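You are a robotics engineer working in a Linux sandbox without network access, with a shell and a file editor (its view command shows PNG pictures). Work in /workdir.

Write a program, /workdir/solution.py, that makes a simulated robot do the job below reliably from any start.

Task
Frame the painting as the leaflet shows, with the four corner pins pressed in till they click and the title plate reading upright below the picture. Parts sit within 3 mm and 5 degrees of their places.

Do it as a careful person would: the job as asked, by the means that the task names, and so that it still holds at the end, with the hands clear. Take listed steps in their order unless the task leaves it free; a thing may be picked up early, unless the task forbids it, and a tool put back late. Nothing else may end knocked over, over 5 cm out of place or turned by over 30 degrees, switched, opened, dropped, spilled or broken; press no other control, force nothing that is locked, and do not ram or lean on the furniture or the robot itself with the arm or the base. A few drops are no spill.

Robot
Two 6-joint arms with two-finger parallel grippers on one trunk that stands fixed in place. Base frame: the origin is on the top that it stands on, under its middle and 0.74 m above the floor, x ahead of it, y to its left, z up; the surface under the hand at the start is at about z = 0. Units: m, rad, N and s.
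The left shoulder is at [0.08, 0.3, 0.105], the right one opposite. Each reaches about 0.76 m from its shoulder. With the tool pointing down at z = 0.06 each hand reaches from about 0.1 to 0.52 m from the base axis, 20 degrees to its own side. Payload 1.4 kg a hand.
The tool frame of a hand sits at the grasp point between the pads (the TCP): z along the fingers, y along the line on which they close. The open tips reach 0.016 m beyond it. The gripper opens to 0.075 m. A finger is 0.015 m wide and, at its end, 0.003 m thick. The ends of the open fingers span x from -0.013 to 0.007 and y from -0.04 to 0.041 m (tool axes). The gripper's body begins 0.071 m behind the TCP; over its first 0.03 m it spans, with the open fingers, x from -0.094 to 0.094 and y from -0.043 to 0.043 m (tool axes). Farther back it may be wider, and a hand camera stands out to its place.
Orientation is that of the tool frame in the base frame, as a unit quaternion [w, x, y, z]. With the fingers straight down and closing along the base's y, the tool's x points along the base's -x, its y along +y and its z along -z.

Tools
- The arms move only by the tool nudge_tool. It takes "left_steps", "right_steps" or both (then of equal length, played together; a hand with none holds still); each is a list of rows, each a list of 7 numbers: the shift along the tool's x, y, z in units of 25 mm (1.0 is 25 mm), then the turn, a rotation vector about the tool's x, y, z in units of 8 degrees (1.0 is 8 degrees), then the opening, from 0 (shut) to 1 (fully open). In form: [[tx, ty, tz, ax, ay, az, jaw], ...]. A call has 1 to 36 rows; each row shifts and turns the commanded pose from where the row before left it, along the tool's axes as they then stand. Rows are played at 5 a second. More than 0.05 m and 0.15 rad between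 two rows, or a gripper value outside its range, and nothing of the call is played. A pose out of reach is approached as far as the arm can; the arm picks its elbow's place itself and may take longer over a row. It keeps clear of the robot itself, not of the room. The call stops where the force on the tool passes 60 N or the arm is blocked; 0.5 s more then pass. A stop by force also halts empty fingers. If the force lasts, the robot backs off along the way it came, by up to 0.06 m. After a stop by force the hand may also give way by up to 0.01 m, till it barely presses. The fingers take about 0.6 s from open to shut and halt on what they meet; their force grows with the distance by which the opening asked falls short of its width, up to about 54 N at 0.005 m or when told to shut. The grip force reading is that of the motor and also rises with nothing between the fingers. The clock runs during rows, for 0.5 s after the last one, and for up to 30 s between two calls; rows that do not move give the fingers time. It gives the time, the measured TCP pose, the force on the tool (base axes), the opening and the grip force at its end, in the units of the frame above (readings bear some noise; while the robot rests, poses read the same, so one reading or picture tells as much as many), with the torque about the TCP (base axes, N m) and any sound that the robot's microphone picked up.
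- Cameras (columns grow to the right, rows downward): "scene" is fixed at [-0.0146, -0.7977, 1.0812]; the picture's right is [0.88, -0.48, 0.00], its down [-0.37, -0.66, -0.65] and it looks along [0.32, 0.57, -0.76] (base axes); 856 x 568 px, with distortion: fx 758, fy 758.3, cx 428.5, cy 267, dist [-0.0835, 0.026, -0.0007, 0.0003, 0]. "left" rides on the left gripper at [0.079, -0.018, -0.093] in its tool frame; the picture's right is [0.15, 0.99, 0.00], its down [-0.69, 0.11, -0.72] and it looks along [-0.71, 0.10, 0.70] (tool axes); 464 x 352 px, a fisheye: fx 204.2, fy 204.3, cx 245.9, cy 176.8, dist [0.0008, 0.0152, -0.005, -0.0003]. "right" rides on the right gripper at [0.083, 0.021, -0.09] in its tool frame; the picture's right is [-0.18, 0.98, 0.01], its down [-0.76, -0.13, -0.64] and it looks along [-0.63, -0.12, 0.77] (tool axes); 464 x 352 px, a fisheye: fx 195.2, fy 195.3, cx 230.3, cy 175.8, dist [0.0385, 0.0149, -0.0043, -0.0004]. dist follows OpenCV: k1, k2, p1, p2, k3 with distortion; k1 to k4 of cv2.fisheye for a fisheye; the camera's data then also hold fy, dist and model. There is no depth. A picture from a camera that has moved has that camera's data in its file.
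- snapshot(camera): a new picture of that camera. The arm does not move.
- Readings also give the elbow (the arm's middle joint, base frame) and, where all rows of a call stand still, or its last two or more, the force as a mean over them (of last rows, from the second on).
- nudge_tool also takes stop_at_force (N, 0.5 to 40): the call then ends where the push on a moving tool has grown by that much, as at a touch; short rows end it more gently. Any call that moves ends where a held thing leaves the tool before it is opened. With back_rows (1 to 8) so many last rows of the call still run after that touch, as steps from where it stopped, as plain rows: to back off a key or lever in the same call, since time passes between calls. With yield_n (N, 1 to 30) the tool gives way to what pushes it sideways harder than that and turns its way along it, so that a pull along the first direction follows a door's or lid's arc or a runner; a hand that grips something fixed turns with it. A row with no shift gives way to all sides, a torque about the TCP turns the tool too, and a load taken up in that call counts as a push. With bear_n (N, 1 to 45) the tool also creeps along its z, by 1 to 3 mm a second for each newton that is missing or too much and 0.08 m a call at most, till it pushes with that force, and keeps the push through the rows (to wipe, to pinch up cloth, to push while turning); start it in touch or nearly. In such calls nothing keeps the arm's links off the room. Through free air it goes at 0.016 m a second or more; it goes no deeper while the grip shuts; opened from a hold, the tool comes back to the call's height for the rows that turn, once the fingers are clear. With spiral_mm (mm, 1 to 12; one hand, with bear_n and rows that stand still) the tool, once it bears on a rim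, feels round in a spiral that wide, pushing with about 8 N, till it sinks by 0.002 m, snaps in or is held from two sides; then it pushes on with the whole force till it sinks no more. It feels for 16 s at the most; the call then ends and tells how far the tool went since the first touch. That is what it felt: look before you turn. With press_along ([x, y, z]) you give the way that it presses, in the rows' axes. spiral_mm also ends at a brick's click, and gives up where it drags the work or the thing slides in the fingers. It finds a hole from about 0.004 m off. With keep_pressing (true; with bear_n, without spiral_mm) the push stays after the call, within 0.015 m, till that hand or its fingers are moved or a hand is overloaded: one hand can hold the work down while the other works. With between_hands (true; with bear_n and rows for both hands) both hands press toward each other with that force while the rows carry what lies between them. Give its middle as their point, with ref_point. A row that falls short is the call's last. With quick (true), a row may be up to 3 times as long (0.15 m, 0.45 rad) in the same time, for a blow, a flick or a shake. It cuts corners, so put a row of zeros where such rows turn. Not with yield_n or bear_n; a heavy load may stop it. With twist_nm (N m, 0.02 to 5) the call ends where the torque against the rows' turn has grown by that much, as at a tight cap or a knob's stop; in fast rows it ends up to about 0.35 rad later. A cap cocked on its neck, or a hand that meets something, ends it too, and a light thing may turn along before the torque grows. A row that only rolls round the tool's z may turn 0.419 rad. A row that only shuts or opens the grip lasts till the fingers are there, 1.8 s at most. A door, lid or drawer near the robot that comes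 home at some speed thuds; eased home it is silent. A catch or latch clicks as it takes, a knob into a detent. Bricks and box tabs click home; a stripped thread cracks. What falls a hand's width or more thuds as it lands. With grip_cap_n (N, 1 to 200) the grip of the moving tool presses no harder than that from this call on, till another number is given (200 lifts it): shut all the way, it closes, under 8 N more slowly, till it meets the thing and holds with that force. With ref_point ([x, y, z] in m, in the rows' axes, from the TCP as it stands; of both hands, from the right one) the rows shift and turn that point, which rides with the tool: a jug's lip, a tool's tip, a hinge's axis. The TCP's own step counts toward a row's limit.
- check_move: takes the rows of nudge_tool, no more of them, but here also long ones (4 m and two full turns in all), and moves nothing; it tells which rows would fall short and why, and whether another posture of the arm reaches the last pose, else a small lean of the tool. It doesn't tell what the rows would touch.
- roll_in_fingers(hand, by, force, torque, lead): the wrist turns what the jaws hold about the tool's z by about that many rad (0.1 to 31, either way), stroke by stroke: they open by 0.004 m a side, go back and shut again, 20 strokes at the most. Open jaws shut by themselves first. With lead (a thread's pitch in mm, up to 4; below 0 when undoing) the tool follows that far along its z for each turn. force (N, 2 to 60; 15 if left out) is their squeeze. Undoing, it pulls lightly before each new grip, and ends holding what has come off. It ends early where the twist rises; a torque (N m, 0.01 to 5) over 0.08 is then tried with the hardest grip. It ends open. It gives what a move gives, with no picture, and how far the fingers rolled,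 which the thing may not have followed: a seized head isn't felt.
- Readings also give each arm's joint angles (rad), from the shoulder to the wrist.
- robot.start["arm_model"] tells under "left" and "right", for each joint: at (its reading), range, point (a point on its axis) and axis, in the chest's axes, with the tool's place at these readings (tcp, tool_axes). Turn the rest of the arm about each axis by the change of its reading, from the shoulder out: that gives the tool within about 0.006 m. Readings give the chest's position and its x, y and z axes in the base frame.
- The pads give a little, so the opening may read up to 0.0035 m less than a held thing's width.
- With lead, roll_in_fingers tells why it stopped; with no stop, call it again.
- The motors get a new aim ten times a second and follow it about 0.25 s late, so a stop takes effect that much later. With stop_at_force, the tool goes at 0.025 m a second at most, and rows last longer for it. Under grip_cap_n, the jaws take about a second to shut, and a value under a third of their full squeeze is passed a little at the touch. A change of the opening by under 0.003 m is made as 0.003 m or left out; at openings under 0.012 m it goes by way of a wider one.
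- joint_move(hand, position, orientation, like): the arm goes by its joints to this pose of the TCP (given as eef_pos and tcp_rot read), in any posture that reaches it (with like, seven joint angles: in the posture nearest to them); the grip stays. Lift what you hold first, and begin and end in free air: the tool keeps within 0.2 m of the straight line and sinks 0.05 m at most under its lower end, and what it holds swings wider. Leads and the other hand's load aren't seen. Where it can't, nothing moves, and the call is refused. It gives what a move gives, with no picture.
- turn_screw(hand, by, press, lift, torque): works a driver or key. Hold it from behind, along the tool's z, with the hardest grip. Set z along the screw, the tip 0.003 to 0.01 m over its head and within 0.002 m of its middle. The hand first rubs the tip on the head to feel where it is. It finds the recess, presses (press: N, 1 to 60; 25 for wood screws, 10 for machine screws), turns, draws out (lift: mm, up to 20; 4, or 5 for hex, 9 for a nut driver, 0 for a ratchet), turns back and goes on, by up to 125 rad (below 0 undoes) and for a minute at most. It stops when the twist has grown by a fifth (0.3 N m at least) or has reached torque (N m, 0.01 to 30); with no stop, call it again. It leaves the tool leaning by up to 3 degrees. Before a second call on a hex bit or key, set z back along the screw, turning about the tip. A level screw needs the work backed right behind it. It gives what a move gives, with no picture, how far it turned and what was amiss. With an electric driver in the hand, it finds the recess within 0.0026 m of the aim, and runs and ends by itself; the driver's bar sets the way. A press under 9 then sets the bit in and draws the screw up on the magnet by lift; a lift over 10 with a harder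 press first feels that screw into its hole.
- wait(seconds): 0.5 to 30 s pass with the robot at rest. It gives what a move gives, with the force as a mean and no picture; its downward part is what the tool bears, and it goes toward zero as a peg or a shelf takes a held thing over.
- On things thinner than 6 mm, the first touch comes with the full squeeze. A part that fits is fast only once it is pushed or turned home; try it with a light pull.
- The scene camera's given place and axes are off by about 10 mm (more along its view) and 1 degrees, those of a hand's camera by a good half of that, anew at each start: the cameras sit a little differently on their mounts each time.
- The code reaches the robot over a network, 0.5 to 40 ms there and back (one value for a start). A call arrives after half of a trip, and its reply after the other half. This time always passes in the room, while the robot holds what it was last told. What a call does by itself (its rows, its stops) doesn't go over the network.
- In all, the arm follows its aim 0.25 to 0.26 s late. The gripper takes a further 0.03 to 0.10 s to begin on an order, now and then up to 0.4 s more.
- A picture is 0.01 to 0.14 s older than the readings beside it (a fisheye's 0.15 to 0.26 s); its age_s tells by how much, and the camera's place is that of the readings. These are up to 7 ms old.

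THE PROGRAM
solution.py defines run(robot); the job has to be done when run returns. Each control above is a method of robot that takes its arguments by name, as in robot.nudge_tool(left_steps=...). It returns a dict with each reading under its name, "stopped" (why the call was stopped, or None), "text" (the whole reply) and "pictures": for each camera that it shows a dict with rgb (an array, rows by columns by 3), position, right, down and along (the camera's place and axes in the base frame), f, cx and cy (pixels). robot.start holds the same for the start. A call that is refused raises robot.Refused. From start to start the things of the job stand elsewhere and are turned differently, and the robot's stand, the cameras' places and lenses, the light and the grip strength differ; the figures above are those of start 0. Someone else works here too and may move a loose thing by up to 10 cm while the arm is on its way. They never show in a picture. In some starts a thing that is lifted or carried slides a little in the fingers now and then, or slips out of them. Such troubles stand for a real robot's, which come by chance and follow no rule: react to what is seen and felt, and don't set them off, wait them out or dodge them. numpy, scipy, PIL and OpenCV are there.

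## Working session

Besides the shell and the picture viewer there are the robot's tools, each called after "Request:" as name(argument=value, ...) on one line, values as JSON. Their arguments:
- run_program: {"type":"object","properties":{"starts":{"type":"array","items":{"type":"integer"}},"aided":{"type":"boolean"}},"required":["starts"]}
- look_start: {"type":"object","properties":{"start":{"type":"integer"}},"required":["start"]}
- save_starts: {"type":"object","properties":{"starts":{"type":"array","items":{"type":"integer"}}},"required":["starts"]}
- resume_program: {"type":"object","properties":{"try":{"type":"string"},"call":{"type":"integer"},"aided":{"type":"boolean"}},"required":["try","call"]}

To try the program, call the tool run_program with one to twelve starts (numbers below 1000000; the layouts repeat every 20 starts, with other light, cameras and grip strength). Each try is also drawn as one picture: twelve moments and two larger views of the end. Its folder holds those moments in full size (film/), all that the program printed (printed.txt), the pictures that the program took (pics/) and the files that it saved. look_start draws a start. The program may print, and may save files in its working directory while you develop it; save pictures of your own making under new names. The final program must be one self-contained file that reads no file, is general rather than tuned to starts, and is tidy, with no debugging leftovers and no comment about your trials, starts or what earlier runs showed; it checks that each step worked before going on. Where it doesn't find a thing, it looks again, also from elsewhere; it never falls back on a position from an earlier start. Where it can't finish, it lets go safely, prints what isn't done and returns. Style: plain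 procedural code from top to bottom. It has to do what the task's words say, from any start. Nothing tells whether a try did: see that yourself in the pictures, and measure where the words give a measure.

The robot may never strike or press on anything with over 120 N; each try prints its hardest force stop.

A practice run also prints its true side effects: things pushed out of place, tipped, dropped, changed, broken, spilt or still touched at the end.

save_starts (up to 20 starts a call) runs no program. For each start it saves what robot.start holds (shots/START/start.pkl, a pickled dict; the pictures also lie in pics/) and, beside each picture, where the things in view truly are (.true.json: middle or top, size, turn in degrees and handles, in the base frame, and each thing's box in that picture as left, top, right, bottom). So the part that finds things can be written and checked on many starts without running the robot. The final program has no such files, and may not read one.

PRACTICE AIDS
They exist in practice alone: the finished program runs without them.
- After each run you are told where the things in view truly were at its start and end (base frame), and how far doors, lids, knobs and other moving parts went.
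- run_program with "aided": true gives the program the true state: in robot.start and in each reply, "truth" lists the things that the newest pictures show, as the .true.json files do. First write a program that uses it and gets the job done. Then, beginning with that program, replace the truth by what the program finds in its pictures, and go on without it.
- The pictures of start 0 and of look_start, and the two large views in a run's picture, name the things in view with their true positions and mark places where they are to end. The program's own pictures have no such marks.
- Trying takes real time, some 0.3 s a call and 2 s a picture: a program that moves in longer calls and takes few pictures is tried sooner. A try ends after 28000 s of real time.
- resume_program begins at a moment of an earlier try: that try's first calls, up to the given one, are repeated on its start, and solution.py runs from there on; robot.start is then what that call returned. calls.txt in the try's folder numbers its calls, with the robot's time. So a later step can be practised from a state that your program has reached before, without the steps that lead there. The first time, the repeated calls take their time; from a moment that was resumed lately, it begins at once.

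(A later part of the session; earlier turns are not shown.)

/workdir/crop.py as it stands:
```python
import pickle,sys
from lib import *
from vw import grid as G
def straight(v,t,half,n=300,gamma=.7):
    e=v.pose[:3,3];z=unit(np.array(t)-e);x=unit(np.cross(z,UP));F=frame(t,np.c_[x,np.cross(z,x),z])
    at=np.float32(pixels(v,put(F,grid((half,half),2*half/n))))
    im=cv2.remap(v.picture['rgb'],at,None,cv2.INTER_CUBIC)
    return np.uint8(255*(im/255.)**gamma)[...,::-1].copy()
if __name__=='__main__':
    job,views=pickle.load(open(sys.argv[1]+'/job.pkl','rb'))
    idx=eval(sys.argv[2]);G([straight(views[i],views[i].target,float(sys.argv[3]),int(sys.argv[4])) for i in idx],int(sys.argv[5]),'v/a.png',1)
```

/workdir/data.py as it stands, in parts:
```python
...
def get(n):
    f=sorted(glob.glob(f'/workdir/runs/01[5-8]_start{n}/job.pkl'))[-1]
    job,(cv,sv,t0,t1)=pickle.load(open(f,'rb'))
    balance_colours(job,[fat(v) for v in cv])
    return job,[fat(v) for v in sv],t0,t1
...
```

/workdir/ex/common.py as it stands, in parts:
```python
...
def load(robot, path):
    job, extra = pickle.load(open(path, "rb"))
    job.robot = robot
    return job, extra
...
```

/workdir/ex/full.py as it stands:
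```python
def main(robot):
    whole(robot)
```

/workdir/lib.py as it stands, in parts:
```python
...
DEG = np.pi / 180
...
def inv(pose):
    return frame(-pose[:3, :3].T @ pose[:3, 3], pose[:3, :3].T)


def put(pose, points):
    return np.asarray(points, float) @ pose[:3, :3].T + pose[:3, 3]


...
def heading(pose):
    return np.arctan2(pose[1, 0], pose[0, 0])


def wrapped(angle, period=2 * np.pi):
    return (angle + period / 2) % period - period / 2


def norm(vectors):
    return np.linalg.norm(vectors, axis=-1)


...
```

Request:
run_program(starts=[22,26,28,33], aided=true)

```text
start 22: the program ran to its end; ended at 937 s after 439 calls; force stops 0; side effects: none; picture: runs/045_start22/film.png
truly, at the start (base frame, m): drilled frame rail middle [0.421, 0.276, 0.012], turned 174.0 degrees; long frame rail middle [0.412, 0.228, 0.012], turned 170.0 degrees; short frame rail middle [0.232, -0.174, 0.012], turned -9.0 degrees; short frame rail middle [0.365, -0.277, 0.012], turned 175.0 degrees; title plate middle [0.316, 0.34, 0.011], turned -10.0 degrees; corner pin middle [0.22, -0.387, 0.011], turned 140.0 degrees; corner pin middle [0.42, -0.403, 0.011], turned -23.0 degrees; corner pin middle [0.445, -0.323, 0.011], turned 137.0 degrees; corner pin middle [0.235, -0.348, 0.011], turned 42.0 degrees; framing board middle [0.392, -0.001, 0.015], turned -96.0 degrees; mounted painting middle [0.392, -0.001, 0.009], turned -96.0 degrees; framing leaflet middle [0.66, -0.031, 0.122], turned -96.0 degrees
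truly, at the end (base frame, m): drilled frame rail middle [0.307, 0.01, 0.02], turned 80.0 degrees; long frame rail middle [0.495, -0.023, 0.02], turned 80.0 degrees; short frame rail middle [0.422, 0.115, 0.02], turned -10.0 degrees; short frame rail middle [0.38, -0.128, 0.02], turned 170.0 degrees; title plate middle [0.317, 0.34, 0.011], turned -10.0 degrees; corner pin middle [0.174, -0.324, 0.007], turned 2.0 degrees; corner pin middle [0.376, -0.38, 0.011], turned 67.0 degrees; corner pin middle [0.444, -0.327, 0.011], turned -133.0 degrees; corner pin middle [0.329, 0.131, 0.03], turned -110.0 degrees; framing board middle [0.393, 0.0, 0.015], turned -96.0 degrees
Stopped because the right arm was held up: out of reach. Not in place: title plate, corner pin, corner pin, corner pin, corner pin.

start 26: the program ran to its end; ended at 962 s after 492 calls; force stops 0; side effects: none; picture: runs/045_start26/film.png
truly, at the start (base frame, m): drilled frame rail middle [0.353, 0.298, 0.004], turned 5.0 degrees; long frame rail middle [0.376, 0.23, 0.004], turned -168.0 degrees; short frame rail middle [0.309, -0.257, 0.004], turned 1.0 degrees; short frame rail middle [0.276, -0.416, 0.004], turned -113.0 degrees; title plate middle [0.297, 0.347, 0.004], turned 167.0 degrees; corner pin middle [0.596, -0.479, 0.0], turned -82.0 degrees; corner pin middle [0.625, -0.367, 0.0], turned 177.0 degrees; corner pin middle [0.441, -0.318, 0.004], turned -18.0 degrees; corner pin middle [0.391, -0.331, 0.004], turned 18.0 degrees; mounted painting middle [0.394, -0.005, 0.002], turned -84.0 degrees; framing board middle [0.394, -0.005, 0.008], turned -84.0 degrees; framing leaflet middle [0.657, 0.023, 0.119], turned -84.0 degrees
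truly, at the end (base frame, m): drilled frame rail middle [0.295, -0.013, 0.013], turned -84.0 degrees; long frame rail middle [0.492, 0.007, 0.013], turned 96.0 degrees; short frame rail middle [0.407, -0.13, 0.013], turned 6.0 degrees; short frame rail middle [0.381, 0.124, 0.013], turned 6.0 degrees; title plate middle [0.297, 0.347, 0.004], turned 167.0 degrees; corner pin middle [0.809, -0.45, 0.0], turned -82.0 degrees; corner pin middle [0.632, -0.2, 0.0], turned 177.0 degrees; corner pin middle [0.429, -0.332, 0.003], turned 162.0 degrees; corner pin middle [0.283, 0.114, 0.016], turned -133.0 degrees; framing board middle [0.394, -0.005, 0.008], turned -84.0 degrees
Stopped because no camera can get near the corner pin. Not in place: title plate, corner pin, corner pin, corner pin.

start 28: the program ran to its end; ended at 605 s after 262 calls; force stops 0; side effects: none; picture: runs/045_start28/film.png
truly, at the start (base frame, m): drilled frame rail middle [0.438, 0.261, 0.007], turned 166.0 degrees; long frame rail middle [0.42, 0.204, 0.007], turned 174.0 degrees; short frame rail middle [0.379, -0.212, 0.007], turned 174.0 degrees; short frame rail middle [0.404, -0.303, 0.007], turned -177.0 degrees; title plate middle [0.505, 0.346, 0.006], turned 128.0 degrees; corner pin middle [0.282, -0.404, 0.006], turned 31.0 degrees; corner pin middle [0.456, -0.176, 0.006], turned 91.0 degrees; corner pin middle [0.207, -0.232, 0.003], turned 48.0 degrees; corner pin middle [0.421, -0.476, 0.003], turned -72.0 degrees; framing board middle [0.399, -0.009, 0.011], turned -96.0 degrees; mounted painting middle [0.399, -0.009, 0.005], turned -96.0 degrees; framing leaflet middle [0.661, -0.035, 0.119], turned -96.0 degrees
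truly, at the end (base frame, m): drilled frame rail middle [0.304, -0.003, 0.015], turned 84.0 degrees; long frame rail middle [0.495, -0.023, 0.015], turned 84.0 degrees; short frame rail middle [0.406, 0.11, 0.027], turned 174.0 degrees; short frame rail middle [0.387, -0.136, 0.015], turned 174.0 degrees; title plate middle [0.505, 0.346, 0.006], turned 128.0 degrees; corner pin middle [0.265, -0.376, 0.006], turned 31.0 degrees; corner pin middle [0.2, -0.496, 0.003], turned 15.0 degrees; corner pin middle [0.207, -0.232, 0.003], turned 48.0 degrees; corner pin middle [-0.113, -0.657, 0.003], turned -72.0 degrees; framing board middle [0.399, -0.009, 0.011], turned -96.0 degrees; mounted painting middle [0.399, -0.009, 0.005], turned -96.0 degrees; framing leaflet middle [0.661, -0.035, 0.119], turned -96.0 degrees

start 33: the program ran to its end; ended at 773 s after 339 calls; force stops 0; side effects: none; picture: runs/045_start33/film.png
truly, at the start (base frame, m): drilled frame rail middle [0.41, 0.274, 0.004], turned 172.0 degrees; long frame rail middle [0.396, 0.23, 0.004], turned 174.0 degrees; short frame rail middle [0.357, -0.191, 0.004], turned 173.0 degrees; short frame rail middle [0.31, -0.305, 0.004], turned -8.0 degrees; title plate middle [0.381, 0.383, 0.003], turned -88.0 degrees; corner pin middle [0.5, -0.408, -0.001], turned -171.0 degrees; corner pin middle [0.259, -0.43, -0.001], turned 154.0 degrees; corner pin middle [0.212, -0.359, 0.003], turned 134.0 degrees; corner pin middle [0.46, -0.342, 0.003], turned -39.0 degrees; framing board middle [0.387, -0.006, 0.007], turned -97.0 degrees; mounted painting middle [0.387, -0.006, 0.001], turned -97.0 degrees; framing leaflet middle [0.652, -0.03, 0.119], turned -96.0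 degrees
truly, at the end (base frame, m): drilled frame rail middle [0.292, 0.004, 0.012], turned 83.0 degrees; long frame rail middle [0.482, -0.02, 0.012], turned 83.0 degrees; short frame rail middle [0.389, 0.12, 0.025], turned 173.0 degrees; short frame rail middle [0.373, -0.132, 0.012], turned -7.0 degrees; title plate middle [0.381, 0.383, 0.003], turned -88.0 degrees; corner pin middle [0.5, -0.408, -0.001], turned -171.0 degrees; corner pin middle [0.259, -0.43, -0.001], turned 154.0 degrees; corner pin middle [0.216, -0.358, 0.003], turned 45.0 degrees; corner pin middle [0.461, -0.339, 0.003], turned 51.0 degrees; framing board middle [0.387, -0.006, 0.007], turned -97.0 degrees; mounted painting middle [0.387, -0.006, 0.001], turned -97.0 degrees
Stopped because the short rail lies where no hand can get at it. Not in place: short rail, title plate, corner pin, corner pin, corner pin, corner pin.
```

```bash
cd /workdir; for R in $(ls -d runs/* | tail -4); do echo $R; grep -E "MARK|TROUBLE|Error|line" $R/out.txt | cut -c1-150; cat $R/printed.txt; done
```

```text
runs/045_start22
=== MARK calibrate call 43 t 90.7 real 62 cpu 11
=== MARK find_all call 65 t 146.9 real 107 cpu 27
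=== MARK clear_the_way call 65 t 146.9 real 107 cpu 27
=== MARK sort_long_rails call 69 t 166.1 real 117 cpu 28
=== MARK lay_long_rail call 103 t 233.4 real 180 cpu 37
=== MARK lay_long_rail call 136 t 295.6 real 229 cpu 39
=== MARK lay_short_rail call 185 t 388.3 real 314 cpu 43
TROUBLE the short rail slipped out of the fingers
=== MARK lay_short_rail call 198 t 417.1 real 335 cpu 46
=== MARK lay_short_rail call 304 t 639.0 real 522 cpu 59
TROUBLE the right arm was held up: out of reach
=== MARK set_pin call 331 t 722.3 real 580 cpu 76
TROUBLE the corner pin is not in its hole
=== MARK set_pin call 409 t 859.7 real 765 cpu 82
TROUBLE the right arm was held up: out of reach
=== MARK set_pin call 431 t 915.6 real 812 cpu 97
TROUBLE the right arm was held up: out of reach
=== MARK set_pin call 432 t 918.0 real 814 cpu 98
TROUBLE the right arm was held up: out of reach
=== MARK set_pin call 435 t 925.9 real 821 cpu 101
TROUBLE the right arm was held up: out of reach
=== MARK set_pin call 436 t 928.6 real 824 cpu 102
=== MARK withdraw call 439 t 937.2 real 828 cpu 102
Stopped because the right arm was held up: out of reach. Not in place: title plate, corner pin, corner pin, corner pin, corner pin.
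runs/045_start26
=== MARK calibrate call 43 t 86.5 real 81 cpu 10
=== MARK find_all call 64 t 146.2 real 136 cpu 26
=== MARK clear_the_way call 64 t 146.2 real 136 cpu 26
=== MARK sort_long_rails call 68 t 165.5 real 146 cpu 26
=== MARK lay_long_rail call 98 t 219.5 real 190 cpu 29
=== MARK lay_long_rail call 128 t 277.5 real 232 cpu 31
=== MARK lay_short_rail call 175 t 369.4 real 305 cpu 36
TROUBLE the short rail does not drop into the notches
=== MARK lay_short_rail call 210 t 443.0 real 370 cpu 38
=== MARK lay_short_rail call 255 t 522.3 real 436 cpu 42
=== MARK set_pin call 486 t 934.9 real 928 cpu 79
TROUBLE the corner pin lies where no hand can get at it
=== MARK set_pin call 489 t 947.8 real 936 cpu 80
TROUBLE no camera can get near the corner pin
=== MARK set_pin call 490 t 955.0 real 940 cpu 81
TROUBLE no camera can get near the corner pin
=== MARK set_pin call 490 t 955.0 real 941 cpu 82
TROUBLE no camera can get near the corner pin
=== MARK set_pin call 490 t 955.0 real 942 cpu 83
TROUBLE no camera can get near the corner pin
=== MARK set_pin call 490 t 955.0 real 943 cpu 84
TROUBLE no camera can get near the corner pin
=== MARK set_pin call 490 t 955.0 real 944 cpu 85
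=== MARK withdraw call 492 t 962.0 real 946 cpu 85
Stopped because no camera can get near the corner pin. Not in place: title plate, corner pin, corner pin, corner pin.
runs/045_start28
=== MARK calibrate call 43 t 83.8 real 67 cpu 9
=== MARK find_all call 65 t 137.8 real 128 cpu 26
=== MARK clear_the_way call 84 t 203.7 real 181 cpu 37
=== MARK sort_long_rails call 90 t 220.4 real 194 cpu 37
=== MARK lay_long_rail call 120 t 284.7 real 252 cpu 47
=== MARK lay_long_rail call 151 t 345.8 real 303 cpu 50
=== MARK lay_short_rail call 196 t 439.6 real 384 cpu 55
TROUBLE the short rail does not lie as it should
=== MARK lay_short_rail call 229 t 507.1 real 448 cpu 58
=== MARK lay_short_rail call 262 t 605.1 real 517 cpu 79
  File "solution.py", line 2253, in run
  File "solution.py", line 2265, in main
  File "solution.py", line 2146, in run
  File "solution.py", line 2134, in frame_painting
  File "solution.py", line 2109, in persist
  File "solution.py", line 1874, in lay_short_rail
  File "solution.py", line 1748, in fetch
  File "solution.py", line 1365, in inspect
  File "solution.py", line 70, in put
TypeError: 'NoneType' object is not subscriptable
runs/045_start33
=== MARK calibrate call 43 t 85.5 real 55 cpu 8
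=== MARK find_all call 65 t 133.3 real 98 cpu 25
=== MARK clear_the_way call 65 t 133.3 real 98 cpu 25
=== MARK sort_long_rails call 69 t 153.2 real 108 cpu 25
TROUBLE the long rail does not lie along the canvas
=== MARK lay_long_rail call 107 t 241.3 real 198 cpu 42
=== MARK lay_long_rail call 133 t 286.6 real 232 cpu 44
TROUBLE the long rail does not lie along the canvas
=== MARK lay_long_rail call 164 t 347.7 real 273 cpu 46
=== MARK lay_long_rail call 191 t 402.3 real 312 cpu 48
=== MARK lay_short_rail call 237 t 490.9 real 393 cpu 53
TROUBLE the short rail does not lie as it should
=== MARK lay_short_rail call 267 t 551.5 real 443 cpu 56
TROUBLE the short rail lies where no hand can get at it
=== MARK lay_short_rail call 327 t 740.2 real 568 cpu 87
TROUBLE the short rail lies where no hand can get at it
=== MARK lay_short_rail call 329 t 743.4 real 571 cpu 88
TROUBLE the short rail lies where no hand can get at it
=== MARK lay_short_rail call 332 t 753.2 real 577 cpu 89
TROUBLE the short rail lies where no hand can get at it
=== MARK lay_short_rail call 334 t 762.1 real 582 cpu 91
TROUBLE the short rail lies where no hand can get at it
=== MARK lay_short_rail call 336 t 765.7 real 585 cpu 92
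=== MARK withdraw call 339 t 772.9 real 588 cpu 92
Stopped because the short rail lies where no hand can get at it. Not in place: short rail, title plate, corner pin, corner pin, corner pin, corner pin.
```

```bash
cd /workdir
cat > t40.py <<'E'
from data import *
for n in range(21):
    f=sorted(glob.glob(f'/workdir/runs/01[5-8]_start{n}/job.pkl'))[-1]
    job,(cv,sv,t0,t1)=pickle.load(open(f,'rb'))
    A=[t for t in t0 if 'pin' in t['name']];B=[t for t in t1 if 'pin' in t['name']]
    o=[]
    for a in {tuple(a['centre']):a for a in A}.values():
        b=min(B,key=lambda b:norm(np.subtract(a['centre'],b['centre'])))
        p=put(inv(job.board),a['centre'])
        o.append(f"({p[0]:.2f},{p[1]:.2f}) y{wrapped(a['yaw']-heading(job.board)/DEG,360):.0f} d{norm(np.subtract(a['centre'],b['centre']))*1000:.0f}/{wrapped(b['yaw']-a['yaw'],360):.0f}")
    print(n,' | '.join(o))
E
python3 t40.py
```

```text
Traceback (most recent call last):
  File "/workdir/t40.py", line 9, in <module>
    p=put(inv(job.board),a['centre'])
              ^^^^^^^^^
AttributeError: 'types.SimpleNamespace' object has no attribute 'board'
```

View /workdir/runs/045_start28/film.png

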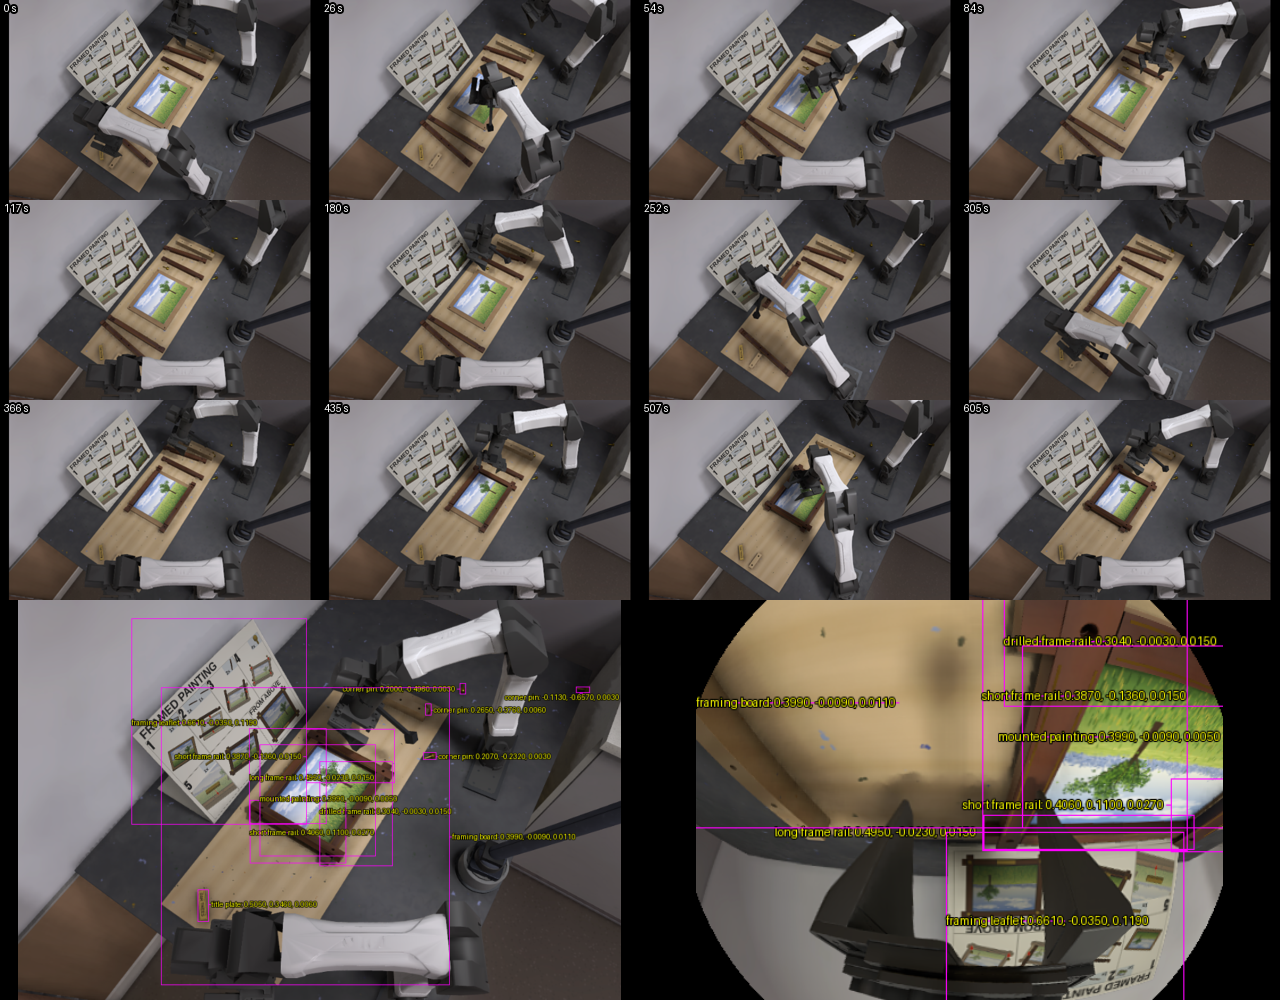

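```bash
cd /workdir && wc -l src/* && cat build.sh && cat ex/common.py ex/full.py
```

```text
    38 src/00_head.py
   174 src/10_geometry.py
   109 src/20_room.py
   145 src/30_motion.py
   255 src/40_vision.py
   146 src/50_painting.py
   114 src/55_calibrate.py
   139 src/58_parts.py
    64 src/59_holes.py
   131 src/60_survey.py
    96 src/62_looks.py
   141 src/70_grasps.py
   208 src/72_handling.py
   144 src/80_rails.py
   195 src/84_pins.py
    53 src/90_run.py
  2152 total
#!/bin/bash
# build.sh [experiment.py]: lib.py = all src; solution.py = lib (+ experiment)
cd /workdir; cat src/*.py > lib.py; cat lib.py $@ > solution.py; python3 -m py_compile solution.py


import pickle, time, traceback
whole = run
np.set_printoptions(legacy="1.25", precision=4, suppress=True, linewidth=200)
OUT = open("out.txt", "w")
def say(*a, **k):
    print(*a, file=OUT, flush=True, **k)
def save(job, name, extra=None):
    r = job.robot; job.robot = None
    pickle.dump((job, extra), open(name, "wb"))
    job.robot = r
def load(robot, path):
    job, extra = pickle.load(open(path, "rb"))
    job.robot = robot
    return job, extra
def slim(view):
    v = SimpleNamespace(**vars(view)); v.rgb = None; v.log = None
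    return v
def run(robot):
    try:
        main(robot)
    except Exception:
        say(traceback.format_exc())
def eye_posture(job, arm, eye, target, floor=0.04, room=0.01, tries=600, spread=0.5):
    rng = np.random.default_rng(0); best = None
    for _ in range(tries):
        z = unit(np.array(target, float) - eye); x = unit(np.cross(z, rng.normal(size=3)))
        off = rng.uniform([-spread, -spread], [0.1, spread])
        cam = frame(eye, np.c_[x, np.cross(z, x), z]) @ turn(*off)
        h = cam @ inv(arm.mount); j = joints_for(arm, h)
        if slack(arm, j) < 0.06: continue
        if gap(moved(h, hand_shape(arm, arm.jaw)), floors(job)) < floor or elbow_room(job, arm, j, arm.jaw) < room: continue
        c = norm(off + [0.2, 0]) + 0.1 * np.abs(j - arm.joints).max()
        if best is None or c < best[0]: best = c, j
    return None if best is None else best[1]
def peek(job, arm, eye, target, **k):
    j = eye_posture(job, arm, np.array(eye, float), target, **k)
    if j is None: say("no posture", eye); return None
    try: travel(job, arm, j)
    except Trouble as t: say(t); return None
    return look(job, arm.name)
def tell(job, name):
    for t in job.robot.snapshot(camera="scene")["truth"]:
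        if name in t["name"]: say("   truth", t["name"], t["centre"], put(inv(job.painting), t["centre"]) * 1000, t["yaw"], t["tilt"])
def fat(v):
    v.rgb = np.float32(v.picture['rgb'] / getattr(v.arm, 'cast', 1)); v.log = np.log(v.rgb + 10); return v
def mm(off):
    return f"{np.round(off[:3, 3] * 1000, 2)} {np.round(rotvec(off) / DEG, 2)}"
def survey(job, arm, tag):
    s = job.scale
    pts = np.vstack([job.painting[:3, 3], put(job.painting, grid(MOUNT * s + 0.02, 0.04).reshape(-1, 3))])
    park(job, other(job, arm)); vs = []
    for k in (-1, 1):
        v = go_and_look(job, arm, pts, 0.21, liking=lambda eye, t: unit(eye - t) @ unit(job.painting[:3, :3] @ (0.4 * k, 0, 1)), height=0.06)
        (anchor if vs else follow_painting)(job, v); vs.append(v)
    for p in job.parts:
        if p.seat is None or not p.is_rail: continue
        g = job.painting @ p.seat
        R = [locate(job, p, vs, raised(g, h), g, (3, 3, 2, 1, 1.5, 1), 10) for h in ((0, .009, .018) if p.kind == "short" else (0,))]
        p.pose, sc = max(R, key=lambda r: r[1])
        say(tag, p.kind, round(sc, 2), [((put(inv(job.painting) @ p.pose, (k * p.span * s, 0, 0)) - put(p.seat, (k * p.span * s, 0, 0))) * 1000).round(1) for k in (-1, 1)])
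    return vs
def fixjob(job):
    for arm in job.arms:
        a = make_arm(pickle.load(open("/workdir/shots/2/start.pkl", "rb")), arm.name); arm.zero, arm.sense = a.zero, a.sense
def truth(job, tag, names=("rail",)):
    if "truth" not in job.robot.start: return say()
    T = job.robot.snapshot(camera="scene").get("truth")
    if T is None: return
    p = [t for t in T if "paint" in t["name"]]
    if not p: return
    P = flat(*p[0]["centre"][:2], p[0]["foot_top_z"][1] - .0036, heading(job.painting))
    out = []
    for t in T:
        c = put(inv(P), t["centre"]) * 1000
        if any(n in t["name"] for n in names) and abs(c[0]) < 160 and abs(c[1]) < 130:
            c[:2] -= np.where(abs(c[:2]) > 60, np.sign(c[:2]) * CORNER * job.scale * 1000, 0)
            out.append(f"{t['name'][:5]} {c.round(0)} y{wrapped(t['yaw'] - p[0]['yaw'], 90):.0f} t{t['tilt']}")
    say("   T", tag, "paint", ((P - job.painting)[:3, 3] * 1000).round(0), " | ".join(out))
KEPT = [0]
def keep(tag, job, part, views):
    views = views if isinstance(views, list) else [views]
    KEPT[0] += 1
    h = job.holds; job.holds = {}
    save(job, f"k{KEPT[0]:03d}_{tag}.pkl", (part, [slim(v) for v in views])); job.holds = h
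def mark(job, name):
    h = job.holds; job.holds = {}; save(job, f"m{job.robot.n}.pkl"); job.holds = h
    say("=== MARK", name, "call", job.robot.n, "t", job.robot.t, "real", round(time.time() - T0), "cpu", round(time.process_time()))
T0 = time.time()
class Counting:
    def __init__(self, robot, n): self.r, self.n, self.t, self.start, self.Refused = robot, n, 0, robot.start, robot.Refused
    def nudge_tool(self, **k):
        self.n += 1; r = self.r.nudge_tool(**k); self.t = r["time_s"]
        odd = {k: v for k, v in r.items() if "sound" in k or "hear" in k or "micro" in k}
        if odd or r["stopped"]: say("   !", self.n, odd, r["stopped"])
        return r
    def snapshot(self, **k): self.n += 1; return self.r.snapshot(**k)
def run(robot):
    try:
        main(Counting(robot, globals().get("CALL", 0)))
    except Exception:
        say(traceback.format_exc())
def renew(job):
    """bring an old pickled job up to date"""
    job.holds = {}; job.clicks = 0
    for p in job.parts:
        q = make_part(p.name, p.kind)
        for k in ("solids", "boxes", "points", "middle"):
            if hasattr(q, k): setattr(p, k, getattr(q, k))
    return job
def main(robot):
    whole(robot)
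```

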